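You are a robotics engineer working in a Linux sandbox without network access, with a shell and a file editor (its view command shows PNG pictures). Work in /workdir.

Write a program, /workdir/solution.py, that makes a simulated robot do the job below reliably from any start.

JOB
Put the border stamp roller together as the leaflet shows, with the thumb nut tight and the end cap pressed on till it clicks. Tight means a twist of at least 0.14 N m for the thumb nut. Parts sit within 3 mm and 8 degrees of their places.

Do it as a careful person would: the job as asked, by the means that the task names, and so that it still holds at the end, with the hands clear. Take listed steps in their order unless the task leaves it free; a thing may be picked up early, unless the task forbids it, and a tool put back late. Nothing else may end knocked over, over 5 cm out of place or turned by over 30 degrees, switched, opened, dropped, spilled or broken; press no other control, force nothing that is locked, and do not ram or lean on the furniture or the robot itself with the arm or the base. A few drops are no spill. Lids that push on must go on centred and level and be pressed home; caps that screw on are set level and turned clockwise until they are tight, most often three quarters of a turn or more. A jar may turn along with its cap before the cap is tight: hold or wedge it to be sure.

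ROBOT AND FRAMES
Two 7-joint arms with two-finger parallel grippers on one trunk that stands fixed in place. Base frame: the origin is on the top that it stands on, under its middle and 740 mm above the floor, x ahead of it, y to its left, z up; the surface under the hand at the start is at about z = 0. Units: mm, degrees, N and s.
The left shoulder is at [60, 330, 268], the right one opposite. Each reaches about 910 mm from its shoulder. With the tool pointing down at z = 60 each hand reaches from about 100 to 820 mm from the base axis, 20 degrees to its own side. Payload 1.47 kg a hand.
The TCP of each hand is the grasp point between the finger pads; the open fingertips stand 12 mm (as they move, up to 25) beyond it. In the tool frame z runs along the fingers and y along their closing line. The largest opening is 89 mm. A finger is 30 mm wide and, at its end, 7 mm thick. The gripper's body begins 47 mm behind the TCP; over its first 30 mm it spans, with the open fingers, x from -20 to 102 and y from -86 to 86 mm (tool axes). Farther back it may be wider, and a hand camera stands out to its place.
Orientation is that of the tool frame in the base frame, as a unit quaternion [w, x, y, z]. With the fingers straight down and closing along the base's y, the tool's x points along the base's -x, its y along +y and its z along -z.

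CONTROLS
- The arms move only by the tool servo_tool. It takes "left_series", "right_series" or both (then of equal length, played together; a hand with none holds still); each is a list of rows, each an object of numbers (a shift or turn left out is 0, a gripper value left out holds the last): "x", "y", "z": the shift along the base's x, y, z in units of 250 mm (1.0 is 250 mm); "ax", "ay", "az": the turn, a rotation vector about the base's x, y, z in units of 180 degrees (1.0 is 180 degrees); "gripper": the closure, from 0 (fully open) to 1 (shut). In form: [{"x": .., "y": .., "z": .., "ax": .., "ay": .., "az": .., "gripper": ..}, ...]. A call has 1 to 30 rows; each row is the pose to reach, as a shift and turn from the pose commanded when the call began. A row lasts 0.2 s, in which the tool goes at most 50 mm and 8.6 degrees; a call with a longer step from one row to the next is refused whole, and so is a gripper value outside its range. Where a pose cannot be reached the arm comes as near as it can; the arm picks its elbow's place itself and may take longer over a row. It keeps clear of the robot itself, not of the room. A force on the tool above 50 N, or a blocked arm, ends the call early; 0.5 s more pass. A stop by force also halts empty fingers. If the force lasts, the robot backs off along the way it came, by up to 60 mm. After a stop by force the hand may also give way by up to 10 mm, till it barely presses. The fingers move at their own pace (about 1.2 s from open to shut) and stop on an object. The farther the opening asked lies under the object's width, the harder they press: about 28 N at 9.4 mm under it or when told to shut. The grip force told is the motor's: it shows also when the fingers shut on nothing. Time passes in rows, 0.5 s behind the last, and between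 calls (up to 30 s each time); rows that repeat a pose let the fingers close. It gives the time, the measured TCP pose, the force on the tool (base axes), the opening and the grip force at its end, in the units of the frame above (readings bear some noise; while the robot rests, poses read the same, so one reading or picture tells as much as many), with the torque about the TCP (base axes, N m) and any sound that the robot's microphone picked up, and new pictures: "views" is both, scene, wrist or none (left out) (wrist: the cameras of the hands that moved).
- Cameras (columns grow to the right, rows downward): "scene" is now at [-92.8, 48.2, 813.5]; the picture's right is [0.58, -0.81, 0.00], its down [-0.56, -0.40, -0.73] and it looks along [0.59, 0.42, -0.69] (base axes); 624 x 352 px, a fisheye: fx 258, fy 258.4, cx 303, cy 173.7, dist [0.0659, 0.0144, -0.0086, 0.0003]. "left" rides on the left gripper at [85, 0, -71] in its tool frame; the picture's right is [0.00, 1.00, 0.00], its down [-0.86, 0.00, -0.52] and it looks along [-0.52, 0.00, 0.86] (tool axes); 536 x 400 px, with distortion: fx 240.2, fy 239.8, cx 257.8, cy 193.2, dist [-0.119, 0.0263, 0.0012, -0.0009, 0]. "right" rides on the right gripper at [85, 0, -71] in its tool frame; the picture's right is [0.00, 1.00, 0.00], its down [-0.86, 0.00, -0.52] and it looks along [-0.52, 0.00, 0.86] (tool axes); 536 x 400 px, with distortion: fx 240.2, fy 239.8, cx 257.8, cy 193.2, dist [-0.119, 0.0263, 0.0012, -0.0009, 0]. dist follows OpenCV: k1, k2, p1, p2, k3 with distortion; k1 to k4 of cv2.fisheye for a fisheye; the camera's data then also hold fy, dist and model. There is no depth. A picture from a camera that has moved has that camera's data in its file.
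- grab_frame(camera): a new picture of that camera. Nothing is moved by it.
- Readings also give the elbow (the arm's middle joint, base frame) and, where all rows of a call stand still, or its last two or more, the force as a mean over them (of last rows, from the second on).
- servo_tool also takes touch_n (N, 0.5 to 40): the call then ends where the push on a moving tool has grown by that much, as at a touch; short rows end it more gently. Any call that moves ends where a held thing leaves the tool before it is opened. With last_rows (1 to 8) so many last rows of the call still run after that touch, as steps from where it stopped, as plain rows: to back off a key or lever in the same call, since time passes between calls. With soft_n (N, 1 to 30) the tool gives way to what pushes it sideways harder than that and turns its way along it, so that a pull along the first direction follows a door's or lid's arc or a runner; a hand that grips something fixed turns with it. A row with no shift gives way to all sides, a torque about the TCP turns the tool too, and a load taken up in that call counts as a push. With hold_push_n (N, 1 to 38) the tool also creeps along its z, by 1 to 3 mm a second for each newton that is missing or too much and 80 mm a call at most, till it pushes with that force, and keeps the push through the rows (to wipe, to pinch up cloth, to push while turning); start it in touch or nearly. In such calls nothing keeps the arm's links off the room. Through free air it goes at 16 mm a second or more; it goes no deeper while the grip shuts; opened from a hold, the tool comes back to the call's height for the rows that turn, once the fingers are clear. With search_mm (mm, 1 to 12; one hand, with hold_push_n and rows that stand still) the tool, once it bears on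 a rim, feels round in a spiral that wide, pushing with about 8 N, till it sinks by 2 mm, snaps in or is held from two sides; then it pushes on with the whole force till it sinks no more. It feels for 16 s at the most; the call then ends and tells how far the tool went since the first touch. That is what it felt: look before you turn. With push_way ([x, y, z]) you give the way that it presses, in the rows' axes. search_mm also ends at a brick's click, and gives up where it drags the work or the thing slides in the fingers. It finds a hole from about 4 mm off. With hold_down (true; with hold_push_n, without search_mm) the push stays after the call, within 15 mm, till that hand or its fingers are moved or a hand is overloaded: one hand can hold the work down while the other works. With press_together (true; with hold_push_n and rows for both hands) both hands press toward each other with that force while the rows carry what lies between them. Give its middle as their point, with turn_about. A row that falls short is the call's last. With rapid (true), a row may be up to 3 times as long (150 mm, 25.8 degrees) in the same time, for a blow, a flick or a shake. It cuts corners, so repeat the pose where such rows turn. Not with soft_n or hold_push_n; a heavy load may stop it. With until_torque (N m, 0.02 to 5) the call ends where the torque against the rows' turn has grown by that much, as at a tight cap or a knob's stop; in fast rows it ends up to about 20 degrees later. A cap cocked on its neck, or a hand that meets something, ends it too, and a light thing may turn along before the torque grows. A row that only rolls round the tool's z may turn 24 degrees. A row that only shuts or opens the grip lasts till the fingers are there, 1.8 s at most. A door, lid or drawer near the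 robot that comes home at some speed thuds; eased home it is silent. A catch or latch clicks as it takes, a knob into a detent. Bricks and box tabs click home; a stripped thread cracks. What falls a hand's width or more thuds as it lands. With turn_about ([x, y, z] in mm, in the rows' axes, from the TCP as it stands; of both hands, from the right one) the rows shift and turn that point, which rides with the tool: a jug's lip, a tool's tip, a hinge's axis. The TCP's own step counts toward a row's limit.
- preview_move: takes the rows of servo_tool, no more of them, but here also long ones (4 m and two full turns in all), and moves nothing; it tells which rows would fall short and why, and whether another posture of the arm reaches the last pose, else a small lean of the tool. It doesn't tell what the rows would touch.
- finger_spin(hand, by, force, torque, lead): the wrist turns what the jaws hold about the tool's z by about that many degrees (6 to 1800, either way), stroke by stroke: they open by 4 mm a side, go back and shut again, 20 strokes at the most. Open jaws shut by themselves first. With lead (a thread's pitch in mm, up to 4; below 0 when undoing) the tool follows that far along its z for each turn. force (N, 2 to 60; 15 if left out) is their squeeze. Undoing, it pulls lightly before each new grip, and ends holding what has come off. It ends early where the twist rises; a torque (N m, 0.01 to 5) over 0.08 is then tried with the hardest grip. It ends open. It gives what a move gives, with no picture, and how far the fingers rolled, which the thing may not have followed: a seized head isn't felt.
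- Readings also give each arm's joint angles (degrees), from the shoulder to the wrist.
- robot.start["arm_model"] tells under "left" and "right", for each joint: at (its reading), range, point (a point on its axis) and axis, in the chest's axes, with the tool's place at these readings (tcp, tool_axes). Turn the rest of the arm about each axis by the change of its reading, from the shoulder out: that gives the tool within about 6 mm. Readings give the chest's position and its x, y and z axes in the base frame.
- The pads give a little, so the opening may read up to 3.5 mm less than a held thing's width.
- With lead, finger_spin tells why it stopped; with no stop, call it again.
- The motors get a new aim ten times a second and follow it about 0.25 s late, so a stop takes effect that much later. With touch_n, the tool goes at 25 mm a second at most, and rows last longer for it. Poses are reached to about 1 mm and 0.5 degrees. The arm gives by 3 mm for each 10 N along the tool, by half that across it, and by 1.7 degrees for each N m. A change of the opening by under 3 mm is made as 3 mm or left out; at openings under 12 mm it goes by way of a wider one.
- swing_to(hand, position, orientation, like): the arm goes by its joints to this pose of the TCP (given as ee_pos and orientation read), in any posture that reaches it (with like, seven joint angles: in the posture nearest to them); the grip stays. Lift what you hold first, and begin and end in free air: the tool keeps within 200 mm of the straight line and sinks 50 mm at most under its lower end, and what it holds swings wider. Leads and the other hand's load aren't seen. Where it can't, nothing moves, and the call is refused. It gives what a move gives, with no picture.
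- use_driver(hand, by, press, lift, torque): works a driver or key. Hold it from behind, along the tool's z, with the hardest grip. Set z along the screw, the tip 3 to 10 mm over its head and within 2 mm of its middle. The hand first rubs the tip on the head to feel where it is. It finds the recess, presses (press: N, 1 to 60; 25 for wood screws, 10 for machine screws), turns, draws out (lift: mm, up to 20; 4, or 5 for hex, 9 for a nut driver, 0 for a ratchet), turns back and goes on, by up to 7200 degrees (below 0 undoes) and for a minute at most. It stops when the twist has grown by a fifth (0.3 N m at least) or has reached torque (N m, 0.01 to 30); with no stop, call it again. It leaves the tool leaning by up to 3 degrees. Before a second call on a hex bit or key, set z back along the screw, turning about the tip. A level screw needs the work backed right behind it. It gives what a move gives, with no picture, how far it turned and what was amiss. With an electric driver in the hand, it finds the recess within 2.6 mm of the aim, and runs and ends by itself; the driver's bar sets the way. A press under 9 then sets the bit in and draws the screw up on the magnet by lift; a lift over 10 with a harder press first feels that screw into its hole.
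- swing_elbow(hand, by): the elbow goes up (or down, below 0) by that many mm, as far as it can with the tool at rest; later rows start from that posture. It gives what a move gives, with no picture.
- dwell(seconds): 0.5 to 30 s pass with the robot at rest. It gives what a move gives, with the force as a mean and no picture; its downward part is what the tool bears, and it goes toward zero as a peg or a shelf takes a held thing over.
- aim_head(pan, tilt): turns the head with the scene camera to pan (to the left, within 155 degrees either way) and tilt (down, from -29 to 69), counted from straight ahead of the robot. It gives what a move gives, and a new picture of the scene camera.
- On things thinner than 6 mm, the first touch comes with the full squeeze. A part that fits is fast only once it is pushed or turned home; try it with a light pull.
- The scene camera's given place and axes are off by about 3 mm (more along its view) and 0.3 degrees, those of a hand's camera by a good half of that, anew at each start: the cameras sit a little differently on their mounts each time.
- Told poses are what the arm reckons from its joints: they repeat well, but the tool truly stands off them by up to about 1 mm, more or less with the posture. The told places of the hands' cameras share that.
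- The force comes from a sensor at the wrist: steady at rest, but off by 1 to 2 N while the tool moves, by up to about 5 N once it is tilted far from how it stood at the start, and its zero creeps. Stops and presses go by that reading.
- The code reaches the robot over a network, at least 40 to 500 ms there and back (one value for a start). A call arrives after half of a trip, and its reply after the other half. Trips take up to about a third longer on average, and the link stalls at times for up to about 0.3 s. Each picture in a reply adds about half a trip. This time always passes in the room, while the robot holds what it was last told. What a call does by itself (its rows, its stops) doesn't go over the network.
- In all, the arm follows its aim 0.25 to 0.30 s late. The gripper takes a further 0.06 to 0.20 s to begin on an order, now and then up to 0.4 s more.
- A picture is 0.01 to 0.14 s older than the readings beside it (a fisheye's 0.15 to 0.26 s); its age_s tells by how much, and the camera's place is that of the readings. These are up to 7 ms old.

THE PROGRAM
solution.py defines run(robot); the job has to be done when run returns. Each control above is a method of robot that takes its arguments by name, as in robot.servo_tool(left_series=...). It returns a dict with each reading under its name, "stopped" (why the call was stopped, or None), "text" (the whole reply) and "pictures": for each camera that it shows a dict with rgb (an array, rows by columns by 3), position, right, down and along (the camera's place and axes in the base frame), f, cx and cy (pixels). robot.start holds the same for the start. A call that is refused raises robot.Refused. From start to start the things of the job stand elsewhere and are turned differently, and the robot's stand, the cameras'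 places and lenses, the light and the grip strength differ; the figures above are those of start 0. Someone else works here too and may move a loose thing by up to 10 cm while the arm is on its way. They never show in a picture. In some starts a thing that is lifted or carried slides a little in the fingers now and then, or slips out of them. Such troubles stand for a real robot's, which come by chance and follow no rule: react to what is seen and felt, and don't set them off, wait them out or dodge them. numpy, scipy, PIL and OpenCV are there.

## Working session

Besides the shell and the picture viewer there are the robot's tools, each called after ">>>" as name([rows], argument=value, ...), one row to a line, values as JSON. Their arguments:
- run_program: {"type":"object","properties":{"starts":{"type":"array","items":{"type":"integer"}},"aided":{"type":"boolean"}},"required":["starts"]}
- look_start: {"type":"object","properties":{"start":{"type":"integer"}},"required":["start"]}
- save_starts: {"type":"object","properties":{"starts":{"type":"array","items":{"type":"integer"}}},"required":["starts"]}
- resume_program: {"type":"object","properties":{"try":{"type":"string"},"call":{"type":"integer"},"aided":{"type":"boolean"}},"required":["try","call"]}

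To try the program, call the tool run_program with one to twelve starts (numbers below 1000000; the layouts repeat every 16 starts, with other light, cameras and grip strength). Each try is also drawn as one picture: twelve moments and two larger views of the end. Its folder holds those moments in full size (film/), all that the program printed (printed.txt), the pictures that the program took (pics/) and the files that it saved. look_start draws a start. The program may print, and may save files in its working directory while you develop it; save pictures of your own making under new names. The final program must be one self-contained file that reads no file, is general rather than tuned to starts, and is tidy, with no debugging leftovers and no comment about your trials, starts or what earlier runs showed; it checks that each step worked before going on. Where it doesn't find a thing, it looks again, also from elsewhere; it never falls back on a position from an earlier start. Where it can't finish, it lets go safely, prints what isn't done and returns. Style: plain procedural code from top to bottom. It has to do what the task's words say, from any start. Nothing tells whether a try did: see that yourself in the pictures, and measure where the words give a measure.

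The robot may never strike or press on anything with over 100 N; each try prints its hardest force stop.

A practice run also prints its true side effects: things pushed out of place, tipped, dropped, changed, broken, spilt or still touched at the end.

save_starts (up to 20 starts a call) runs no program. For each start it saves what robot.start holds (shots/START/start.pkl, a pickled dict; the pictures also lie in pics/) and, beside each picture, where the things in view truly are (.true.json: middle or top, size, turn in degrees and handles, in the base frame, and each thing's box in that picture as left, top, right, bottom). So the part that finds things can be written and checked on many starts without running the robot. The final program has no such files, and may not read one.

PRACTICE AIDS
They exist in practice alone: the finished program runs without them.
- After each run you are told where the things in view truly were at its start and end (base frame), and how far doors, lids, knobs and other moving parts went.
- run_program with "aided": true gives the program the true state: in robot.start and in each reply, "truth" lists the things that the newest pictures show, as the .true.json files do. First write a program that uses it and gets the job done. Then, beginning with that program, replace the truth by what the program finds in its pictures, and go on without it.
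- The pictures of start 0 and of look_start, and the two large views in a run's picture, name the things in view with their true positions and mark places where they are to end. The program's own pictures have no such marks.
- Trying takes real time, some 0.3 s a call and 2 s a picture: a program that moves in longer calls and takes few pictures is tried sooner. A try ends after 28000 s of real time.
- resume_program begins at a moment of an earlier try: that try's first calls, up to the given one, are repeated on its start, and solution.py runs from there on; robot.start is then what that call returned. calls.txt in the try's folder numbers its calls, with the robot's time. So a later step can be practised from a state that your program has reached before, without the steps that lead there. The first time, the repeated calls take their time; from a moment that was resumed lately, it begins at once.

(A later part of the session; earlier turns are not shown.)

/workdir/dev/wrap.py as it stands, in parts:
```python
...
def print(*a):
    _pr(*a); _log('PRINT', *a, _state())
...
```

>>> run_program(starts=[0,1,3,6], aided=true)

```text
start 0: the program ran to its end; ended at 547 s after 387 calls; force stops 0; side effects: none; picture: runs/018_start0/film.png
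truly, at the start (base frame, mm): roller frame middle [140.0, 554.0, 40.0], turned -21.0 degrees; green stamp wheel middle [367.0, 555.0, 7.0], turned -175.0 degrees; spacer middle [452.0, 398.0, 5.0], turned -15.0 degrees; yellow stamp wheel middle [357.0, 668.0, 7.0], turned -176.0 degrees; spacer middle [337.0, 439.0, 5.0], turned -145.0 degrees; blue stamp wheel middle [164.0, 436.0, 7.0], turned 28.0 degrees; ink roller middle [238.0, 201.0, 31.0], turned -162.0 degrees; thumb nut middle [415.0, 633.0, 9.0], turned 2.0 degrees; end cap middle [373.0, 185.0, 9.0], turned -21.0 degrees; leaflet middle [631.0, -120.0, 133.0], turned -90.0 degrees; project board middle [337.0, 0.0, 6.0], turned -90.0 degrees; peg board middle [347.0, 300.0, 18.0], turned -90.0 degrees
truly, at the end (base frame, mm): roller frame middle [147.0, 564.0, 40.0], turned -29.0 degrees; green stamp wheel middle [225.0, 520.0, 13.0], turned 40.0 degrees; yellow stamp wheel middle [225.0, 520.0, 37.0], turned -176.0 degrees; blue stamp wheel middle [225.0, 520.0, 61.0], turned -15.0 degrees; ink roller middle [189.0, 540.0, 37.0], turned -11.0 degrees; thumb nut middle [225.0, 520.0, 77.0], turned 22.0 degrees; end cap middle [189.0, 541.0, 78.0], turned 35.0 degrees; peg board middle [347.0, 300.0, 18.0], turned -90.0 degrees; leaflet middle [602.0, 581.0, 133.0], turned -89.0 degrees
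The thumb nut bore a twist of 0.20 N m.
The roller is put together.

start 1: the program ran to its end; ended at 529 s after 382 calls; force stops 0; side effects: none; picture: runs/018_start1/film.png
truly, at the start (base frame, mm): roller frame middle [259.0, 107.0, 40.0], turned -64.0 degrees; green stamp wheel middle [391.0, 151.0, 7.0], turned -151.0 degrees; spacer middle [484.0, -181.0, 15.0], turned 54.0 degrees; yellow stamp wheel middle [348.0, -45.0, 7.0], turned 4.0 degrees; spacer middle [362.0, -160.0, 15.0], turned 19.0 degrees; blue stamp wheel middle [471.0, 123.0, 7.0], turned -99.0 degrees; ink roller middle [230.0, -113.0, 31.0], turned 74.0 degrees; thumb nut middle [395.0, 70.0, 9.0], turned 153.0 degrees; peg board middle [416.0, -156.0, 18.0], turned -85.0 degrees; leaflet middle [631.0, 30.0, 133.0], turned -90.0 degrees; project board middle [337.0, -450.0, 6.0], turned -90.0 degrees
truly, at the end (base frame, mm): roller frame middle [268.0, 169.0, 40.0], turned -68.0 degrees; green stamp wheel middle [301.0, 86.0, 13.0], turned -114.0 degrees; yellow stamp wheel middle [300.0, 86.0, 37.0], turned 8.0 degrees; blue stamp wheel middle [300.0, 86.0, 61.0], turned -136.0 degrees; ink roller middle [286.0, 124.0, 37.0], turned 99.0 degrees; thumb nut middle [301.0, 86.0, 77.0], turned 147.0 degrees; end cap middle [285.0, 124.0, 78.0], turned 174.0 degrees; project board middle [337.0, -450.0, 6.0], turned -90.0 degrees; leaflet middle [631.0, 30.0, 133.0], turned -90.0 degrees; peg board middle [416.0, -156.0, 18.0], turned -85.0 degrees
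The thumb nut bore a twist of 0.19 N m.
The roller is put together.

start 3: the program ran to its end; ended at 432 s after 357 calls; force stops 0; side effects: none; picture: runs/018_start3/film.png
truly, at the start (base frame, mm): roller frame middle [231.0, 255.0, 40.0], turned -125.0 degrees; green stamp wheel middle [423.0, 227.0, 7.0], turned -131.0 degrees; spacer middle [256.0, 109.0, 15.0], turned 175.0 degrees; yellow stamp wheel middle [437.0, 394.0, 7.0], turned -167.0 degrees; spacer middle [249.0, -155.0, 5.0], turned -143.0 degrees; blue stamp wheel middle [462.0, -61.0, 7.0], turned -166.0 degrees; ink roller middle [489.0, 26.0, 31.0], turned 46.0 degrees; thumb nut middle [328.0, 26.0, 19.0], turned 27.0 degrees; end cap middle [330.0, 71.0, 19.0], turned 109.0 degrees; peg board middle [256.0, 60.0, 18.0], turned -101.0 degrees; leaflet middle [633.0, 111.0, 133.0], turned -90.0 degrees; project board middle [337.0, -350.0, 6.0], turned -90.0 degrees
truly, at the end (base frame, mm): roller frame middle [348.0, 178.0, 40.0], turned 177.0 degrees; green stamp wheel middle [260.0, 183.0, 13.0], turned 142.0 degrees; yellow stamp wheel middle [260.0, 182.0, 37.0], turned 98.0 degrees; blue stamp wheel middle [260.0, 182.0, 61.0], turned 159.0 degrees; ink roller middle [300.0, 180.0, 37.0], turned -19.0 degrees; thumb nut middle [260.0, 183.0, 77.0], turned -73.0 degrees; end cap middle [301.0, 180.0, 78.0], turned 79.0 degrees; peg board middle [256.0, 60.0, 18.0], turned -101.0 degrees; leaflet middle [633.0, 111.0, 133.0], turned -90.0 degrees; project board middle [337.0, -350.0, 6.0], turned -90.0 degrees
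The thumb nut bore a twist of 0.20 N m.
The roller is put together.

start 6: the program ran to its end; ended at 462 s after 367 calls; force stops 0; side effects: none; picture: runs/018_start6/film.png
truly, at the start (base frame, mm): roller frame middle [207.0, -51.0, 40.0], turned 176.0 degrees; green stamp wheel middle [225.0, 152.0, 7.0], turned -43.0 degrees; spacer middle [409.0, 140.0, 5.0], turned -4.0 degrees; yellow stamp wheel middle [444.0, 66.0, 7.0], turned -83.0 degrees; spacer middle [236.0, -177.0, 5.0], turned -152.0 degrees; blue stamp wheel middle [331.0, 94.0, 7.0], turned 105.0 degrees; ink roller middle [318.0, 18.0, 31.0], turned 82.0 degrees; thumb nut middle [414.0, -96.0, 14.0], turned 5.0 degrees; end cap middle [201.0, -226.0, 9.0], turned -38.0 degrees; peg board middle [368.0, -169.0, 18.0], turned -89.0 degrees; leaflet middle [631.0, 30.0, 133.0], turned -90.0 degrees; project board middle [337.0, -450.0, 6.0], turned -90.0 degrees
truly, at the end (base frame, mm): roller frame middle [272.0, -51.0, 40.0], turned -172.0 degrees; green stamp wheel middle [184.0, -64.0, 13.0], turned -71.0 degrees; yellow stamp wheel middle [183.0, -64.0, 37.0], turned -120.0 degrees; blue stamp wheel middle [183.0, -64.0, 61.0], turned 72.0 degrees; ink roller middle [225.0, -58.0, 37.0], turned 53.0 degrees; thumb nut middle [183.0, -64.0, 77.0], turned 60.0 degrees; end cap middle [224.0, -58.0, 78.0], turned -8.0 degrees; peg board middle [368.0, -169.0, 18.0], turned -89.0 degrees; project board middle [337.0, -450.0, 6.0], turned -90.0 degrees; leaflet middle [631.0, 30.0, 133.0], turned -90.0 degrees
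The thumb nut bore a twist of 0.19 N m.
The roller is put together.
```

```bash
cd /workdir; sed -n '/=== MOUNT (thumb/,$p' runs/018_start0/log.txt | grep -v fit_frame | sed 's/J\[.*//' | cut -c1-190
```

```text
 269.6 #217 === MOUNT (thumb nut 0.00 77.00 75.00)
 276.1 #223 fit_part ((V48 V49) thumb nut [415.8 632.8 10.5])  -> (([415.5 632.9 8.5] R<x3.4 t0@0>) 0.88)  T[415, 633, 9] y2 t0 
 276.1 #223 plan_grip (thumb nut ([415.5 632.9 8.5] R<x3.4 t0@0>) V48)  -> {cost=0.00 position=[415.5 632.9 29.8] heading=-220.86 lean=0 put_lean=0.00 room=12 plain=True}   
 284.4 #229 touch-glide [415.5 632.9 29.8] False  ([415.6 633.0 29.6] -220.86 0.04) F[0.3 0.0 -0.4] Tz0.00 w39.2 
 286.1 #230 close_on (thumb nut 28.00 ([415.5 632.9 8.5] R<x3.4 t0@0>) arr 0.00)  -> None ([416.0 633.1 30.0] -220.86 0.13) F[0.1 -0.1 0.0] Tz0.00 w27.2 
 289.8 #233 slide_in_hand (V51)  -> 0.00   
 297.7 #239 touch-glide [224.3 522.6 105.0] False under 74.4 ([224.4 522.6 104.4] -200.62 0.07) F[1.1 -0.6 -1.7] Tz0.02 w26.7 
 304.0 #245 is_mounted ((thumb nut 0.00 77.00 75.00))  -> True  T[224, 523, 83] y24 t0 
 304.0 #245 === screw_nut_home
 316.3 #257 touch-glide [224.9 522.2 104.8] False  ([224.9 522.6 104.6] -200.39 0.09) F[0.3 0.0 -0.5] Tz0.00 w36.8 
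 325.0 #259   turn -295.35 False ([224.3 522.6 104.5] 74.15 -0.32) F[-0.3 -0.8 0.0] Tz0.02 w27.2 
 334.6 #261   turn -299.94 False ([223.7 522.1 103.4] 74.31 -0.07) F[0.1 -0.1 -0.5] Tz0.01 w27.2 
 343.9 #263   turn -300.18 False ([224.4 522.8 102.3] 74.06 -0.23) F[-0.7 -0.7 3.2] Tz0.02 w27.2 
 353.6 #265   turn -299.81 False ([224.2 522.1 101.0] 74.47 -0.09) F[0.5 -0.5 -0.6] Tz0.02 w27.2 
 363.3 #267   turn -299.87 False ([224.0 522.4 100.9] 74.79 -0.18) F[0.3 -0.5 -0.6] Tz0.03 w27.2 
 372.3 #269   turn -300.28 False ([223.7 522.3 99.7] 74.15 -0.32) F[0.2 -0.6 -0.5] Tz0.00 w27.2 
 381.5 #271   turn -264.57 False ([224.1 522.2 99.7] -250.37 -0.19) F[0.7 -0.9 -0.5] Tz0.02 w27.2 
 391.6 #275   press (17 [0.0 0.0 0.0])  -> [-3.8 -3.7 -9.0] ([223.9 522.0 98.0] 19.92 0.29) F[0.8 -0.5 16.2] Tz-0.01 w27.2 
 391.6 #276   ! servo_tool ['stopped in row 16 (left hand): the torque grew by the amount asked; the commanded pose is now the measured one'] [-40, -34, -11, 170, -9, 43, 67]
 396.1 #276     turn -180.00 True ([223.4 521.4 97.7] -70.30 -0.24) F[-0.7 -1.4 1.4] Tz0.02 w27.2 
 402.7 #280   press (19.00 [0.0 0.0 0.0])  -> [-4.3 -5.1 -10.4] ([223.2 521.1 97.5] -70.38 -0.86) F[0.1 1.7 17.2] Tz-0.03 w27.2 
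 403.9 #281     turn -2.50 False ([223.2 521.1 97.2] -72.44 -0.95) F[0.5 1.6 16.9] Tz0.13 w27.2 
 405.5 #282   press (19.57 [-4.3 -5.1 -10.4])  -> [-4.6 -4.7 -11.3] ([223.2 521.4 97.1] -72.60 -0.86) F[1.7 -2.1 19.6] Tz0.07 w27.2 
 406.7 #283     turn -2.50 False ([223.1 521.5 96.5] -74.90 -0.68) F[3.2 -2.1 17.0] Tz0.16 w27.2 
 408.4 #284   press (20.14 [-4.6 -4.7 -11.3])  -> [-4.1 -5.7 -12.4] ([223.1 521.5 96.4] -75.06 -0.80) F[-0.8 -0.4 19.8] Tz0.11 w27.2 
 409.6 #285     turn -2.50 False ([223.1 521.4 96.3] -77.67 -0.90) F[-0.9 -0.3 19.8] Tz0.16 w27.2 
 409.6 #285   press (20.71 [-4.1 -5.7 -12.4])  -> [-4.1 -5.7 -12.4] ([223.1 521.4 96.3] -77.67 -0.90) F[-0.9 -0.3 19.8] Tz0.16 w27.2 
 411.1 #286     turn -2.50 False ([223.2 521.4 96.1] -79.94 -0.94) F[-0.5 0.4 19.1] Tz0.16 w27.2 
 412.8 #287   press (21.29 [-4.1 -5.7 -12.4])  -> [-4.7 -5.7 -13.1] ([223.2 521.4 96.0] -79.94 -0.86) F[0.5 0.0 21.5] Tz0.13 w27.2 
 414.0 #288     turn -2.50 False ([223.2 521.5 95.9] -82.31 -0.81) F[0.6 0.1 21.2] Tz0.20 w27.2 
 414.0 #288   press (21.86 [-4.7 -5.7 -13.1])  -> [-4.7 -5.7 -13.1] ([223.2 521.5 95.9] -82.31 -0.81) F[0.6 0.1 21.2] Tz0.20 w27.2 
 415.2 #289     turn -2.50 False ([223.2 521.4 95.7] -84.74 -0.83) F[-0.1 -0.4 19.2] Tz0.24 w27.2 
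 417.4 #290 tighten_nut ()  -> 0.20 ([224.2 522.1 97.9] -85.30 -0.20) F[0.6 0.0 -0.9] Tz-0.02 w27.2 
 423.2 #292 PRINT The thumb nut bore a twist of 0.20 N m. ([223.5 521.8 127.5] -200.15 -0.30) F[0.4 0.1 -0.9] Tz-0.01 w37.2 
 423.2 #292 === MOUNT (ink roller 41.50 40.00 6.00)
 431.8 #299 fit_part ((V56 V57) ink roller [239.2 201.9 38.2])  -> (([238.2 200.9 31.0] R<x-2.8 t0@0>) 0.99)  T[238, 201, 31] y-162 t0 
 431.8 #299 plan_grip (ink roller ([238.2 200.9 31.0] R<x-2.8 t0@0>) V56)  -> {cost=22.02 position=[248.2 200.8 57.8] heading=359.69 lean=0 put_lean=0.00 room=12 plain=False}   
 441.6 #305 touch-glide [248.2 200.8 57.8] False  ([247.4 201.1 57.7] -0.34 0.12) F[0.4 -0.3 -0.6] Tz0.01 w40.5 
 443.2 #306 close_on (ink roller 28.00 ([238.2 200.9 31.0] R<x-2.8 t0@0>) arr 0.00)  -> None ([247.7 200.9 58.0] -0.46 0.46) F[0.4 -0.2 -0.7] Tz0.00 w27.2 
 443.2 #307   free_spot (arr 0.00)  -> ([325.0 430.0 58.0] 59.54)   
 449.3 #310   touch-glide [325.0 430.0 57.5] False under 0.0 ([325.0 429.9 57.9] 59.59 -0.21) F[0.4 -0.8 1.6] Tz0.02 w27.2 
 452.4 #312 put_down ()  -> None ([324.5 429.6 117.4] 59.59 0.28) F[0.4 -0.1 -0.9] Tz0.00 w42.4 
 458.0 #319 fit_part ((V59 V60) ink roller [320.7 422.5 37.2])  -> (([320.2 420.9 31.0] R<x2.7 t0@0>) 1.00)  T[320, 421, 31] y-103 t0 
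 458.0 #319 plan_grip (ink roller ([320.2 420.9 31.0] R<x2.7 t0@0>) V59)  -> {cost=0.00 position=[320.2 420.9 57.8] heading=69.48 lean=0 put_lean=0.00 room=12 plain=True}   
 466.2 #325 touch-glide [320.2 420.9 57.8] False  ([320.4 421.0 58.6] 69.48 0.36) F[0.5 -0.1 -0.3] Tz-0.01 w39.6 
 467.9 #326 close_on (ink roller 28.00 ([320.2 420.9 31.0] R<x2.7 t0@0>) arr 0.00)  -> None ([320.1 421.1 58.4] 69.48 0.36) F[0.4 -0.2 -0.4] Tz-0.01 w27.6 
 473.0 #329 slide_in_hand (V62)  -> 0.55   
 481.7 #334 touch-glide [189.1 540.7 64.9] False under 6.3 ([189.2 540.7 64.7] -200.39 0.34) F[0.9 -0.1 -0.7] Tz-0.01 w27.6 
 487.7 #340 is_mounted ((ink roller 41.50 40.00 6.00))  -> True  T[189, 541, 37] y-12 t0 
 487.7 #340 === MOUNT (end cap 41.50 73.00 69.00)
 493.9 #346 fit_part ((V65 V66) end cap [373.8 185.0 7.8])  -> (([373.8 185.2 9.0] R<x2.1 t0@0>) 1.00)  T[373, 185, 9] y-21 t0 
 493.9 #346 plan_grip (end cap ([373.8 185.2 9.0] R<x2.1 t0@0>) V65)  -> {cost=0.00 position=[373.8 185.2 27.0] heading=71.04 lean=0 put_lean=0.00 room=12 plain=True}   
 503.6 #354 touch-glide [373.8 185.2 27.0] False  ([374.0 185.6 26.8] 71.04 0.23) F[0.4 -0.3 -0.4] Tz0.00 w29.5 
 505.3 #355 close_on (end cap 18.00 ([373.8 185.2 9.0] R<x2.1 t0@0>) arr 0.00)  -> None ([374.0 185.6 26.8] 71.04 0.23) F[0.7 -0.3 -0.3] Tz0.00 w18.1 
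 510.4 #358 slide_in_hand (V68)  -> 0.33   
 516.2 #363 touch-glide [189.1 541.0 95.8] True under 69.8 ([188.9 540.9 96.6] -209.55 -0.19) F[0.2 -0.1 0.0] Tz-0.01 w17.6 
 522.0 #369 is_mounted ((end cap 41.50 73.00 69.00))  -> True  T[190, 541, 79] y35 t0 
 522.0 #369   === press_cap
 530.7 #377   touch-glide [189.1 540.5 108.3] True  ([189.3 541.2 112.2] -209.66 -0.03) F[0.5 -0.3 0.3] Tz-0.01 w0.0 
 533.9 #379   press (12 [0.0 0.0 0.0])  -> [-1.5 -3.2 -6.2] ([188.7 540.8 112.0] -209.43 -0.27) F[0.7 1.5 11.2] Tz-0.02 w0.0 
 538.8 #382   press (22 [-1.5 -3.2 -6.2])  -> [-3.2 -5.3 -11.8] ([188.5 540.7 111.7] -209.32 -0.44) F[0.6 0.2 21.8] Tz-0.01 w0.0 
 538.8 #383     ! servo_tool ['heard: snap'] [-20, -48, -44, 168, -39, 56, -59]
 542.0 #384   press (32 [-3.2 -5.3 -11.8])  -> [-4.0 -7.9 -17.6] ([188.5 540.9 110.7] -209.18 -0.55) F[2.5 0.2 31.6] Tz-0.01 w0.0 
 544.7 #386 press_cap ()  -> None ([189.5 540.7 132.7] -209.55 -0.17) F[0.3 -0.3 -0.8] Tz-0.01 w0.0 
 546.5 #387 PRINT The roller is put together. ([189.4 540.5 221.8] -209.44 0.12) F[0.1 -0.4 -0.8] Tz-0.02 w0.0 
```

View /workdir/runs/018_start0/film.png

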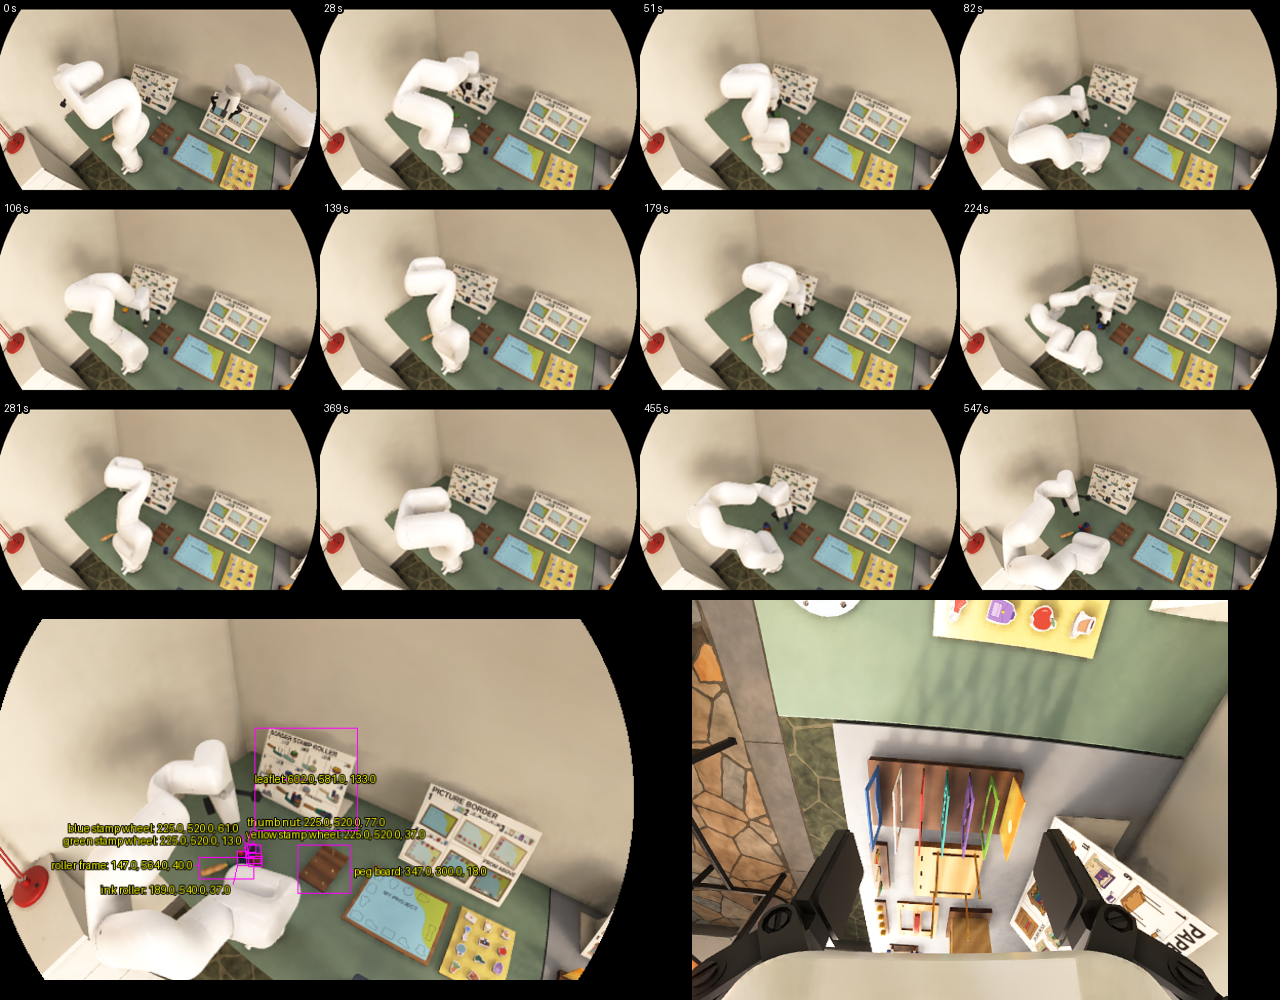

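>>> run_program(starts=[66,68,69,71,72,73,74,75,76,77,78,79], aided=true)

```text
start 66: the program ran to its end; ended at 412 s after 374 calls; force stops 0; side effects: none; picture: runs/019_start66/film.png
truly, at the start (base frame, mm): roller frame middle [302.0, 214.0, 40.0], turned -86.0 degrees; green stamp wheel middle [208.0, 121.0, 7.0], turned -100.0 degrees; spacer middle [485.0, -154.0, 5.0], turned -28.0 degrees; yellow stamp wheel middle [456.0, 220.0, 7.0], turned 168.0 degrees; spacer middle [392.0, 198.0, 5.0], turned 127.0 degrees; blue stamp wheel middle [422.0, 112.0, 7.0], turned -147.0 degrees; ink roller middle [396.0, 29.0, 31.0], turned -7.0 degrees; thumb nut middle [392.0, 253.0, 9.0], turned 20.0 degrees; end cap middle [205.0, -85.0, 9.0], turned -139.0 degrees; peg board middle [347.0, -50.0, 18.0], turned -90.0 degrees; leaflet middle [623.0, 66.0, 133.0], turned -92.0 degrees; project board middle [337.0, -350.0, 6.0], turned -90.0 degrees
truly, at the end (base frame, mm): roller frame middle [334.0, 211.0, 40.0], turned -109.0 degrees; green stamp wheel middle [305.0, 127.0, 13.0], turned -84.0 degrees; yellow stamp wheel middle [305.0, 127.0, 37.0], turned 124.0 degrees; blue stamp wheel middle [304.0, 128.0, 61.0], turned 180.0 degrees; ink roller middle [318.0, 166.0, 37.0], turned -29.0 degrees; thumb nut middle [305.0, 127.0, 77.0], turned -24.0 degrees; end cap middle [318.0, 166.0, 78.0], turned -109.0 degrees; peg board middle [347.0, -50.0, 18.0], turned -90.0 degrees; leaflet middle [623.0, 66.0, 133.0], turned -92.0 degrees; project board middle [337.0, -350.0, 6.0], turned -90.0 degrees
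Setback: the spacer has shifted in the fingers.
The thumb nut bore a twist of 0.18 N m.
The roller is put together.

start 68: the program ran to its end; ended at 542 s after 361 calls; force stops 0; side effects: none; picture: runs/019_start68/film.png
truly, at the start (base frame, mm): roller frame middle [244.0, 180.0, 40.0], turned -30.0 degrees; green stamp wheel middle [366.0, 54.0, 7.0], turned -74.0 degrees; spacer middle [437.0, 55.0, 5.0], turned 173.0 degrees; yellow stamp wheel middle [474.0, -1.0, 7.0], turned -1.0 degrees; spacer middle [210.0, -72.0, 5.0], turned 14.0 degrees; blue stamp wheel middle [396.0, -256.0, 7.0], turned -176.0 degrees; ink roller middle [412.0, -14.0, 31.0], turned 99.0 degrees; thumb nut middle [277.0, -48.0, 9.0], turned -109.0 degrees; end cap middle [428.0, -110.0, 19.0], turned 12.0 degrees; peg board middle [347.0, -150.0, 18.0], turned -90.0 degrees; leaflet middle [631.0, 30.0, 133.0], turned -90.0 degrees; project board middle [337.0, -450.0, 6.0], turned -90.0 degrees
truly, at the end (base frame, mm): roller frame middle [245.0, 173.0, 40.0], turned -30.0 degrees; green stamp wheel middle [322.0, 128.0, 13.0], turned -143.0 degrees; yellow stamp wheel middle [322.0, 128.0, 37.0], turned -8.0 degrees; blue stamp wheel middle [322.0, 128.0, 61.0], turned -156.0 degrees; ink roller middle [286.0, 149.0, 37.0], turned 107.0 degrees; thumb nut middle [322.0, 128.0, 77.0], turned -84.0 degrees; end cap middle [286.0, 149.0, 78.0], turned 23.0 degrees; project board middle [337.0, -450.0, 6.0], turned -90.0 degrees; peg board middle [347.0, -150.0, 18.0], turned -90.0 degrees; leaflet middle [631.0, 30.0, 133.0], turned -90.0 degrees
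The thumb nut bore a twist of 0.21 N m.
The roller is put together.

start 69: the program ran to its end; ended at 630 s after 548 calls; force stops 0; side effects: none; picture: runs/019_start69/film.png
truly, at the start (base frame, mm): roller frame middle [253.0, 697.0, 40.0], turned -89.0 degrees; green stamp wheel middle [262.0, 517.0, 7.0], turned 176.0 degrees; spacer middle [204.0, 508.0, 5.0], turned -3.0 degrees; yellow stamp wheel middle [428.0, 678.0, 7.0], turned -72.0 degrees; spacer middle [301.0, 243.0, 5.0], turned 45.0 degrees; blue stamp wheel middle [350.0, 627.0, 7.0], turned 87.0 degrees; ink roller middle [191.0, 462.0, 31.0], turned -121.0 degrees; thumb nut middle [515.0, 292.0, 9.0], turned -174.0 degrees; leaflet middle [631.0, -70.0, 133.0], turned -90.0 degrees; project board middle [337.0, 50.0, 6.0], turned -90.0 degrees; peg board middle [347.0, 350.0, 18.0], turned -90.0 degrees
truly, at the end (base frame, mm): roller frame middle [296.0, 550.0, 40.0], turned 112.0 degrees; green stamp wheel middle [263.0, 632.0, 13.0], turned -51.0 degrees; yellow stamp wheel middle [262.0, 632.0, 37.0], turned 131.0 degrees; blue stamp wheel middle [263.0, 632.0, 61.0], turned -86.0 degrees; ink roller middle [278.0, 594.0, 37.0], turned 93.0 degrees; thumb nut middle [262.0, 632.0, 77.0], turned 88.0 degrees; end cap middle [278.0, 594.0, 78.0], turned 135.0 degrees; peg board middle [347.0, 350.0, 18.0], turned -90.0 degrees; leaflet middle [632.0, 536.0, 133.0], turned -90.0 degrees
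The thumb nut bore a twist of 0.20 N m.
Setback: the fingers met something beside the ink roller.
Setback: the fingers met something beside the ink roller.
Setback: the fingers met something beside the ink roller.
Setback: the fingers met something beside the ink roller.
The roller is put together.

start 71: the program ran to its end; ended at 484 s after 368 calls; force stops 0; side effects: none; picture: runs/019_start71/film.png
truly, at the start (base frame, mm): roller frame middle [196.0, 212.0, 40.0], turned -179.0 degrees; green stamp wheel middle [145.0, -7.0, 7.0], turned 168.0 degrees; spacer middle [439.0, -117.0, 5.0], turned 0.0 degrees; yellow stamp wheel middle [369.0, 160.0, 7.0], turned -53.0 degrees; spacer middle [259.0, 52.0, 5.0], turned 115.0 degrees; blue stamp wheel middle [408.0, 20.0, 7.0], turned 91.0 degrees; ink roller middle [265.0, -205.0, 31.0], turned 13.0 degrees; thumb nut middle [347.0, 269.0, 9.0], turned 169.0 degrees; end cap middle [326.0, 61.0, 9.0], turned 43.0 degrees; leaflet middle [578.0, 99.0, 133.0], turned -90.0 degrees; peg board middle [297.0, -100.0, 18.0], turned -90.0 degrees
truly, at the end (base frame, mm): roller frame middle [256.0, 120.0, 40.0], turned -152.0 degrees; green stamp wheel middle [178.0, 78.0, 13.0], turned 59.0 degrees; yellow stamp wheel middle [178.0, 78.0, 37.0], turned -76.0 degrees; blue stamp wheel middle [178.0, 78.0, 61.0], turned 55.0 degrees; ink roller middle [214.0, 97.0, 37.0], turned 0.0 degrees; thumb nut middle [178.0, 78.0, 77.0], turned 112.0 degrees; end cap middle [214.0, 98.0, 78.0], turned 22.0 degrees; peg board middle [297.0, -100.0, 18.0], turned -90.0 degrees; project board middle [287.0, -400.0, 6.0], turned -90.0 degrees; leaflet middle [578.0, 99.0, 133.0], turned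 -90.0 degrees; leaflet middle [581.0, -520.0, 133.0], turned -90.0 degrees
The thumb nut bore a twist of 0.19 N m.
The roller is put together.

start 72: the program ran to its end; ended at 598 s after 381 calls; force stops 0; side effects: none; picture: runs/019_start72/film.png
truly, at the start (base frame, mm): roller frame middle [228.0, 182.0, 40.0], turned 4.0 degrees; green stamp wheel middle [452.0, 240.0, 7.0], turned -169.0 degrees; spacer middle [210.0, 104.0, 5.0], turned -82.0 degrees; yellow stamp wheel middle [354.0, 85.0, 7.0], turned 97.0 degrees; spacer middle [391.0, -132.0, 5.0], turned -97.0 degrees; blue stamp wheel middle [446.0, 78.0, 7.0], turned 121.0 degrees; ink roller middle [470.0, -33.0, 31.0], turned 178.0 degrees; thumb nut middle [211.0, -46.0, 9.0], turned -111.0 degrees; end cap middle [195.0, 13.0, 9.0], turned 94.0 degrees; peg board middle [347.0, -50.0, 18.0], turned -90.0 degrees; leaflet middle [606.0, 99.0, 133.0], turned -93.0 degrees; project board middle [337.0, -350.0, 6.0], turned -90.0 degrees
truly, at the end (base frame, mm): roller frame middle [243.0, 202.0, 40.0], turned -21.0 degrees; green stamp wheel middle [326.0, 169.0, 13.0], turned -48.0 degrees; yellow stamp wheel middle [326.0, 169.0, 37.0], turned 85.0 degrees; blue stamp wheel middle [326.0, 169.0, 61.0], turned 101.0 degrees; ink roller middle [288.0, 184.0, 37.0], turned -170.0 degrees; thumb nut middle [326.0, 169.0, 77.0], turned -59.0 degrees; end cap middle [288.0, 184.0, 78.0], turned 142.0 degrees; peg board middle [347.0, -50.0, 18.0], turned -90.0 degrees; leaflet middle [606.0, 99.0, 133.0], turned -93.0 degrees; project board middle [337.0, -350.0, 6.0], turned -90.0 degrees
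The thumb nut bore a twist of 0.19 N m.
The roller is put together.

start 73: the program ran to its end; ended at 675 s after 555 calls; force stops 0; side effects: none; picture: runs/019_start73/film.png
truly, at the start (base frame, mm): roller frame middle [282.0, 213.0, 40.0], turned -154.0 degrees; green stamp wheel middle [180.0, -110.0, 7.0], turned 42.0 degrees; spacer middle [398.0, -65.0, 15.0], turned 135.0 degrees; yellow stamp wheel middle [400.0, 63.0, 7.0], turned 15.0 degrees; spacer middle [484.0, -159.0, 5.0], turned -142.0 degrees; blue stamp wheel middle [295.0, -7.0, 7.0], turned 3.0 degrees; ink roller middle [187.0, -226.0, 31.0], turned -20.0 degrees; thumb nut middle [374.0, -247.0, 9.0], turned -148.0 degrees; end cap middle [489.0, -99.0, 9.0], turned -52.0 degrees; leaflet middle [624.0, 19.0, 133.0], turned -88.0 degrees; peg board middle [344.0, -115.0, 18.0], turned -86.0 degrees; project board middle [337.0, -450.0, 6.0], turned -90.0 degrees
truly, at the end (base frame, mm): roller frame middle [162.0, 103.0, 40.0], turned 26.0 degrees; green stamp wheel middle [242.0, 142.0, 13.0], turned -110.0 degrees; yellow stamp wheel middle [242.0, 142.0, 37.0], turned 170.0 degrees; blue stamp wheel middle [242.0, 142.0, 61.0], turned 147.0 degrees; ink roller middle [205.0, 124.0, 37.0], turned 11.0 degrees; thumb nut middle [242.0, 142.0, 77.0], turned 36.0 degrees; end cap middle [205.0, 124.0, 78.0], turned -81.0 degrees; project board middle [337.0, -450.0, 6.0], turned -90.0 degrees; peg board middle [344.0, -115.0, 18.0], turned -86.0 degrees; leaflet middle [624.0, 19.0, 133.0], turned -88.0 degrees
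Setback: the green wheel slipped out of the fingers.
Setback: the thumb nut is not tight on its seat.
Setback: the frame is not plain to see where it was expected.
The thumb nut bore a twist of 0.20 N m.
The roller is put together.

start 74: the program ran to its end; ended at 595 s after 493 calls; force stops 0; side effects: none; picture: runs/019_start74/film.png
truly, at the start (base frame, mm): roller frame middle [319.0, 169.0, 40.0], turned -94.0 degrees; green stamp wheel middle [440.0, 224.0, 7.0], turned -146.0 degrees; spacer middle [208.0, -85.0, 5.0], turned 82.0 degrees; yellow stamp wheel middle [285.0, 383.0, 7.0], turned 64.0 degrees; spacer middle [437.0, -77.0, 15.0], turned 75.0 degrees; blue stamp wheel middle [224.0, 53.0, 7.0], turned 7.0 degrees; ink roller middle [404.0, -136.0, 31.0], turned 31.0 degrees; thumb nut middle [396.0, 128.0, 9.0], turned 159.0 degrees; end cap middle [481.0, 25.0, 9.0], turned -86.0 degrees; leaflet middle [631.0, 130.0, 133.0], turned -90.0 degrees; project board middle [337.0, -350.0, 6.0], turned -90.0 degrees; peg board middle [359.0, -37.0, 18.0], turned -90.0 degrees; leaflet middle [631.0, -470.0, 133.0], turned -90.0 degrees
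truly, at the end (base frame, mm): roller frame middle [391.0, 34.0, 40.0], turned 146.0 degrees; green stamp wheel middle [317.0, 85.0, 13.0], turned 94.0 degrees; yellow stamp wheel middle [317.0, 85.0, 37.0], turned -77.0 degrees; blue stamp wheel middle [317.0, 85.0, 61.0], turned -106.0 degrees; ink roller middle [351.0, 61.0, 37.0], turned 91.0 degrees; thumb nut middle [317.0, 85.0, 77.0], turned 28.0 degrees; end cap middle [351.0, 61.0, 78.0], turned -166.0 degrees; peg board middle [359.0, -39.0, 18.0], turned -91.0 degrees; leaflet middle [631.0, 130.0, 133.0], turned -90.0 degrees; project board middle [337.0, -350.0, 6.0], turned -90.0 degrees
Setback: the spacer has shifted in the fingers.
Setback: the spacer is no longer where it was.
Setback: the spacer has shifted in the fingers.
Setback: the spacer has shifted in the fingers.
Setback: the spacer has shifted in the fingers.
The thumb nut bore a twist of 0.18 N m.
The roller is put together.

start 75: the program ran to its end; ended at 519 s after 467 calls; force stops 0; side effects: none; picture: runs/019_start75/film.png
truly, at the start (base frame, mm): roller frame middle [247.0, 119.0, 40.0], turned -90.0 degrees; green stamp wheel middle [375.0, 142.0, 7.0], turned 8.0 degrees; spacer middle [433.0, -189.0, 5.0], turned -35.0 degrees; yellow stamp wheel middle [158.0, 2.0, 7.0], turned 70.0 degrees; spacer middle [424.0, -30.0, 5.0], turned 135.0 degrees; blue stamp wheel middle [386.0, 53.0, 7.0], turned 149.0 degrees; ink roller middle [373.0, 208.0, 31.0], turned 140.0 degrees; thumb nut middle [371.0, -25.0, 9.0], turned -180.0 degrees; end cap middle [303.0, 118.0, 9.0], turned -11.0 degrees; leaflet middle [581.0, 80.0, 133.0], turned -90.0 degrees; peg board middle [297.0, -100.0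, 18.0], turned -90.0 degrees
truly, at the end (base frame, mm): roller frame middle [241.0, 115.0, 40.0], turned -90.0 degrees; green stamp wheel middle [242.0, 26.0, 13.0], turned -163.0 degrees; yellow stamp wheel middle [242.0, 25.0, 37.0], turned -32.0 degrees; blue stamp wheel middle [242.0, 25.0, 61.0], turned 155.0 degrees; ink roller middle [242.0, 67.0, 37.0], turned 102.0 degrees; thumb nut middle [242.0, 26.0, 77.0], turned -177.0 degrees; end cap middle [241.0, 67.0, 78.0], turned -31.0 degrees; peg board middle [297.0, -100.0, 18.0], turned -90.0 degrees; project board middle [287.0, -400.0, 6.0], turned -90.0 degrees; leaflet middle [581.0, 80.0, 133.0], turned -90.0 degrees; leaflet middle [581.0, -520.0, 133.0], turned -90.0 degrees
Setback: the spacer has shifted in the fingers.
Setback: the spacer has shifted in the fingers.
Setback: the spacer has shifted in the fingers.
Setback: the blue wheel is not plain to see where it was expected.
The thumb nut bore a twist of 0.20 N m.
The roller is put together.

start 76: the program ran to its end; ended at 486 s after 420 calls; force stops 0; side effects: none; picture: runs/019_start76/film.png
truly, at the start (base frame, mm): roller frame middle [234.0, 156.0, 40.0], turned 170.0 degrees; green stamp wheel middle [397.0, 207.0, 7.0], turned 37.0 degrees; spacer middle [275.0, 72.0, 5.0], turned -178.0 degrees; yellow stamp wheel middle [277.0, 307.0, 7.0], turned 111.0 degrees; spacer middle [296.0, -150.0, 5.0], turned 114.0 degrees; blue stamp wheel middle [474.0, -67.0, 7.0], turned -87.0 degrees; ink roller middle [477.0, 206.0, 31.0], turned -110.0 degrees; thumb nut middle [396.0, 108.0, 9.0], turned -124.0 degrees; end cap middle [206.0, -116.0, 9.0], turned 131.0 degrees; leaflet middle [631.0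, 130.0, 133.0], turned -90.0 degrees; peg board middle [347.0, -50.0, 18.0], turned -90.0 degrees; project board middle [337.0, -350.0, 6.0], turned -90.0 degrees
truly, at the end (base frame, mm): roller frame middle [352.0, 135.0, 40.0], turned -180.0 degrees; green stamp wheel middle [263.0, 135.0, 13.0], turned -89.0 degrees; yellow stamp wheel middle [262.0, 135.0, 37.0], turned 75.0 degrees; blue stamp wheel middle [263.0, 135.0, 61.0], turned -93.0 degrees; ink roller middle [304.0, 135.0, 37.0], turned 28.0 degrees; thumb nut middle [263.0, 135.0, 77.0], turned 146.0 degrees; end cap middle [304.0, 135.0, 78.0], turned 160.0 degrees; peg board middle [347.0, -50.0, 18.0], turned -90.0 degrees; leaflet middle [631.0, 130.0, 133.0], turned -90.0 degrees; project board middle [337.0, -350.0, 6.0], turned -90.0 degrees
The thumb nut bore a twist of 0.19 N m.
Setback: the arm cannot reach its aim.
The roller is put together.

start 77: the program ran to its end; ended at 733 s after 581 calls; force stops 0; side effects: none; picture: runs/019_start77/film.png
truly, at the start (base frame, mm): roller frame middle [249.0, 573.0, 40.0], turned -36.0 degrees; green stamp wheel middle [438.0, 405.0, 7.0], turned 120.0 degrees; spacer middle [463.0, 200.0, 5.0], turned -178.0 degrees; yellow stamp wheel middle [415.0, 648.0, 7.0], turned -177.0 degrees; spacer middle [308.0, 395.0, 5.0], turned -171.0 degrees; blue stamp wheel middle [441.0, 565.0, 7.0], turned -96.0 degrees; ink roller middle [211.0, 179.0, 31.0], turned -101.0 degrees; thumb nut middle [263.0, 251.0, 19.0], turned -21.0 degrees; end cap middle [365.0, 453.0, 9.0], turned 124.0 degrees; project board middle [337.0, -50.0, 6.0], turned -90.0 degrees; peg board middle [347.0, 250.0, 18.0], turned -90.0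 degrees; leaflet middle [631.0, -170.0, 133.0], turned -90.0 degrees; leaflet middle [629.0, 452.0, 133.0], turned -91.0 degrees
truly, at the end (base frame, mm): roller frame middle [406.0, 544.0, 40.0], turned -164.0 degrees; green stamp wheel middle [320.0, 521.0, 13.0], turned 4.0 degrees; yellow stamp wheel middle [320.0, 520.0, 37.0], turned 50.0 degrees; blue stamp wheel middle [320.0, 520.0, 61.0], turned 123.0 degrees; ink roller middle [359.0, 532.0, 37.0], turned 17.0 degrees; thumb nut middle [320.0, 520.0, 77.0], turned -99.0 degrees; end cap middle [360.0, 532.0, 78.0], turned 155.0 degrees; leaflet middle [629.0, 452.0, 133.0], turned -91.0 degrees; peg board middle [347.0, 250.0, 18.0], turned -90.0 degrees
Setback: the green wheel is not plain to see where it was expected.
Setback: the thumb nut is not tight on its seat.
The thumb nut bore a twist of 0.21 N m.
The roller is put together.

start 78: the program ran to its end; ended at 216 s after 207 calls; force stops 0; side effects: none; picture: runs/019_start78/film.png
truly, at the start (base frame, mm): roller frame middle [254.0, 463.0, 40.0], turned 40.0 degrees; green stamp wheel middle [397.0, 410.0, 7.0], turned -95.0 degrees; spacer middle [418.0, 156.0, 5.0], turned 122.0 degrees; yellow stamp wheel middle [339.0, 690.0, 7.0], turned 35.0 degrees; spacer middle [151.0, 241.0, 5.0], turned 44.0 degrees; blue stamp wheel middle [475.0, 300.0, 7.0], turned 180.0 degrees; ink roller middle [479.0, 228.0, 31.0], turned 80.0 degrees; thumb nut middle [311.0, 159.0, 9.0], turned 81.0 degrees; end cap middle [200.0, 328.0, 9.0], turned -3.0 degrees; project board middle [337.0, -50.0, 6.0], turned -90.0 degrees; peg board middle [347.0, 250.0, 18.0], turned -90.0 degrees; leaflet middle [631.0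, -170.0, 133.0], turned -90.0 degrees
truly, at the end (base frame, mm): roller frame middle [253.0, 461.0, 40.0], turned 40.0 degrees; spacer middle [151.0, 241.0, 5.0], turned 44.0 degrees; thumb nut middle [311.0, 159.0, 9.0], turned 81.0 degrees; end cap middle [200.0, 328.0, 9.0], turned -3.0 degrees; peg board middle [347.0, 250.0, 18.0], turned -90.0 degrees; project board middle [337.0, -50.0, 6.0], turned -90.0 degrees
Setback: the arm cannot reach its aim.
Setback: the arm cannot reach its aim.
Setback: the arm cannot reach its aim.
Setback: the arm cannot reach its aim.
Setback: the arm cannot reach its aim.
Setback: the arm cannot reach its aim.
Not done: fitting the spacer, fitting the blue wheel, fitting the thumb nut, tightening the thumb nut, fitting the ink roller, fitting the end cap, pressing the end cap on.

start 79: the program ran to its end; ended at 628 s after 513 calls; force stops 0; side effects: none; picture: runs/019_start79/film.png
truly, at the start (base frame, mm): roller frame middle [231.0, 104.0, 40.0], turned 17.0 degrees; green stamp wheel middle [438.0, 339.0, 7.0], turned 140.0 degrees; spacer middle [120.0, -79.0, 5.0], turned -72.0 degrees; yellow stamp wheel middle [444.0, 167.0, 7.0], turned -93.0 degrees; spacer middle [411.0, -76.0, 15.0], turned 32.0 degrees; blue stamp wheel middle [310.0, 281.0, 7.0], turned 166.0 degrees; ink roller middle [277.0, -141.0, 14.0], turned -174.0 degrees; thumb nut middle [460.0, -153.0, 9.0], turned 137.0 degrees; end cap middle [448.0, 77.0, 9.0], turned 168.0 degrees; peg board middle [348.0, -35.0, 18.0], turned -86.0 degrees; leaflet middle [631.0, 130.0, 133.0], turned -90.0 degrees; project board middle [337.0, -350.0, 6.0], turned -90.0 degrees; leaflet middle [631.0, -470.0, 133.0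], turned -90.0 degrees
truly, at the end (base frame, mm): roller frame middle [233.0, 149.0, 40.0], turned -19.0 degrees; green stamp wheel middle [317.0, 119.0, 13.0], turned -168.0 degrees; yellow stamp wheel middle [317.0, 119.0, 37.0], turned -162.0 degrees; blue stamp wheel middle [317.0, 119.0, 61.0], turned 30.0 degrees; ink roller middle [278.0, 133.0, 37.0], turned -69.0 degrees; thumb nut middle [317.0, 119.0, 77.0], turned 112.0 degrees; end cap middle [278.0, 133.0, 78.0], turned 158.0 degrees; peg board middle [348.0, -35.0, 18.0], turned -86.0 degrees; leaflet middle [631.0, 130.0, 133.0], turned -90.0 degrees; project board middle [337.0, -350.0, 6.0], turned -90.0 degrees
Setback: the thumb nut is not tight on its seat.
The thumb nut bore a twist of 0.23 N m.
The roller is put together.
```

```bash
cd /workdir; cat > dev/nut.py <<'EOF'
import glob,re,sys
for r in sorted(glob.glob('/workdir/runs/'+sys.argv[1])):
    out=[]; on=False
    for l in open(r+'/log.txt'):
        if '=== screw' in l: on=True; out.append('||')
        if '=== MOUNT (ink' in l: break
        if not on: continue
        m=re.search(r'turn (\S+) (True|False) \(\[\S+ \S+ (\S+)\] (\S+).*F\[(\S+) (\S+) (\S+)\] Tz(\S+) .*, (\S+)\]',l)
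        if m:
            a=-float(m[1])
            if a>181 and m[2]=='False': out.append('f%d'%round(100*float(m[8])))
            else: out.append('%s%s(F%.0f T%d)'%('%.0f'%a if a>5 else '','S@%s'%m[9] if m[2]=='True' else '',float(m[7]),round(100*float(m[8]))))
    print(r.split('/')[-1],' '.join(out))
EOF
python3 dev/nut.py '01[89]_*' | cut -c1-700
```

```text
018_start0 || f2 f1 f2 f2 f3 f0 f2 180S@67(F1 T2) (F17 T13) (F17 T16) (F20 T16) (F19 T16) (F21 T20) (F19 T24)
018_start1 || f3 f3 f1 f2 f0 f3 f1 180S@67(F0 T0) (F16 T10) (F18 T17) (F20 T19) (F20 T16) (F20 T13) (F24 T17) (F24 T22) (F23 T23) 180S@162(F1 T0) (F19 T21) (F23 T22)
018_start3 || f2 f1 f1 f1 f2 f2 f2 180S@-28(F1 T-5) (F19 T14) (F17 T16) (F20 T18) (F19 T14) (F20 T21) (F20 T22)
018_start6 || f2 f2 f0 f1 f0 f0 f2 180S@69(F0 T0) (F20 T17) (F20 T17) (F18 T20) (F21 T23)
019_start66 || f1 f0 f0 f2 f1 f0 f0 180S@30(F2 T-1) (F21 T16) (F18 T18) (F20 T20)
019_start68 || f1 f2 f2 f1 f0 f-1 f0 180S@40(F2 T-5) (F15 T10) (F16 T8) (F21 T14) (F21 T15) (F21 T13) (F21 T17) (F21 T18) (F24 T18) 180S@129(F2 T-2) (F20 T21) (F22 T24)
019_start69 || f2 f1 f0 f2 f0 f1 f-1 180S@46(F1 T0) (F19 T11) (F16 T14) (F20 T17) (F20 T17) (F18 T15) (F22 T18) (F20 T21) (F23 T22) 180S@143(F0 T1) (F18 T22) (F20 T18) (F20 T19) (F22 T18) (F25 T22) (F24 T21) (F26 T29) (F25 T27) 180(F11 T15) 180S@150(F2 T-4) (F23 T17) (F26 T13) (F26 T12) (F24 T10) (F27 T15) (F27 T23) (F27 T36) (F29 T37) 180S@129(F1 T-4) (F17 T25) (F15 T20)
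019_start71 || f0 f0 f1 f2 f3 f1 f0 180S@39(F0 T2) (F19 T18) (F18 T19) (F19 T21)
019_start72 || f1 f2 f0 f1 f1 f0 f-2 180S@34(F2 T0) (F20 T17) (F20 T20) (F22 T16) (F22 T20) (F21 T23)
019_start73 || f1 f2 f3 f2 f2 f1 f2 180S@-50(F1 T-2) (F18 T15) (F20 T18) (F19 T18) (F20 T16) (F20 T18) (F21 T22) (F16 T10) (F21 T20) 180S@116(F0 T2) (F22 T24) (F25 T29) (F25 T27) (F26 T23) (F26 T24) (F23 T22) (F29 T29) (F28 T28) 180S@88(F1 T-1) (F21 T22) (F22 T17) (F22 T26) (F25 T28) (F24 T27) (F24 T28) (F24 T23) (F26 T28) 180S@109(F1 T-1) (F23 T27) (F22 T24) (F26 T27) (F23 T26) (F25 T27) (F25 T24) (F25 T24) (F28 T26) 180S@105(F2 T-3) (F18 T16) (F19 T22) (F19 T24) (F21 T28) (F19 T23) (F20 T21) (F24 T24) (F24 T28) 180S@96(F1 T-3) (F23 T23) (F23 T24) (F23 T23) (F24 T22) (F25 T24) (F25 T19) (F23 T15) (F25 T16) || || 180S@118(F2 T0) (F15 T21) (F20 T25)
019_start74 || f3 f2 f2 f4 f3 f2 f2 180(F14 T5) 180S@89(F1 T-4) (F16 T11) (F20 T17) (F21 T21) (F18 T22)
019_start75 || f3 f2 f0 f1 f-1 f2 f0 180S@62(F1 T-2) (F15 T-3) (F16 T7) (F18 T0) (F19 T12) (F21 T16) (F22 T19) (F19 T21) (F22 T22) 180S@128(F-0 T0) (F18 T22) (F24 T21)
019_start76 || f1 f3 f3 f0 f0 f2 f2 180S@58(F1 T-4) (F17 T19) (F17 T11) (F20 T20) (F20 T21) (F20 T22)
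019_start77 || f-3 f1 f0 f0 f3 f1 f0 180S@60(F1 T1) (F19 T14) (F20 T15) (F20 T18) (F20 T18) (F21 T20) (F21 T22) (F21 T22) (F24 T25) 180S@152(F1 T2) (F16 T18) (F16 T22) (F20 T22) (F22 T17) (F21 T22) (F21 T14) (F24 T20) (F23 T23) 180S@157(F2 T-2) (F17 T18) (F17 T14) (F19 T18) (F22 T26) (F22 T20) (F20 T15) (F24 T24) (F24 T23) 180S@108(F1 T-2) (F24 T11) (F20 T8) (F25 T13) (F25 T10) (F25 T13) (F25 T13) (F26 T14) (F26 T16) 180S@145(F0 T3) (F16 T13) (F19 T17) (F19 T16) (F21 T19) (F21 T16) (F21 T18) (F22 T16) (F23 T12) 180S@153(F0 T0) (F17 T13) (F19 T19) (F22 T18) (F21 T19) (F24 T17) (F24 T14) (F23 T14) (F24 T16) || 180S@142(F1 T-7) (F18 T14) (F20 T21) (F18 T12) (F20 T22) (F20 T22)
019_start78 
019_start79 || f-1 f1 f2 f1 f-1 f1 f3 180S@47(F2 T-3) (F16 T11) (F20 T15) (F20 T18) (F20 T20) (F23 T19) (F22 T24) (F22 T21) (F20 T21) 180S@108(F0 T-5) (F16 T16) (F21 T19) (F23 T31) (F22 T32) (F22 T32) (F25 T30) (F25 T27) (F25 T19) 180S@110(F3 T-4) (F22 T31) (F22 T37) (F22 T33) (F22 T38) (F25 T35) (F24 T33) (F24 T35) (F24 T36) 180S@117(F0 T-1) (F18 T24) (F19 T26) (F19 T31) (F19 T21) (F19 T21) (F22 T19) (F22 T16) (F25 T13) 180S@120(F0 T-3) (F22 T26) (F19 T30) (F23 T30) (F22 T38) (F24 T28) (F24 T41) (F26 T34) (F24 T40) 180S@100(F0 T-3) (F17 T26) (F20 T30) (F20 T26) (F23 T25) (F21 T23) (F22 T18) (F24 T16) (F22 T18) || 180S@113(F1 T-2) (F20 T25) (F18 T25)
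```

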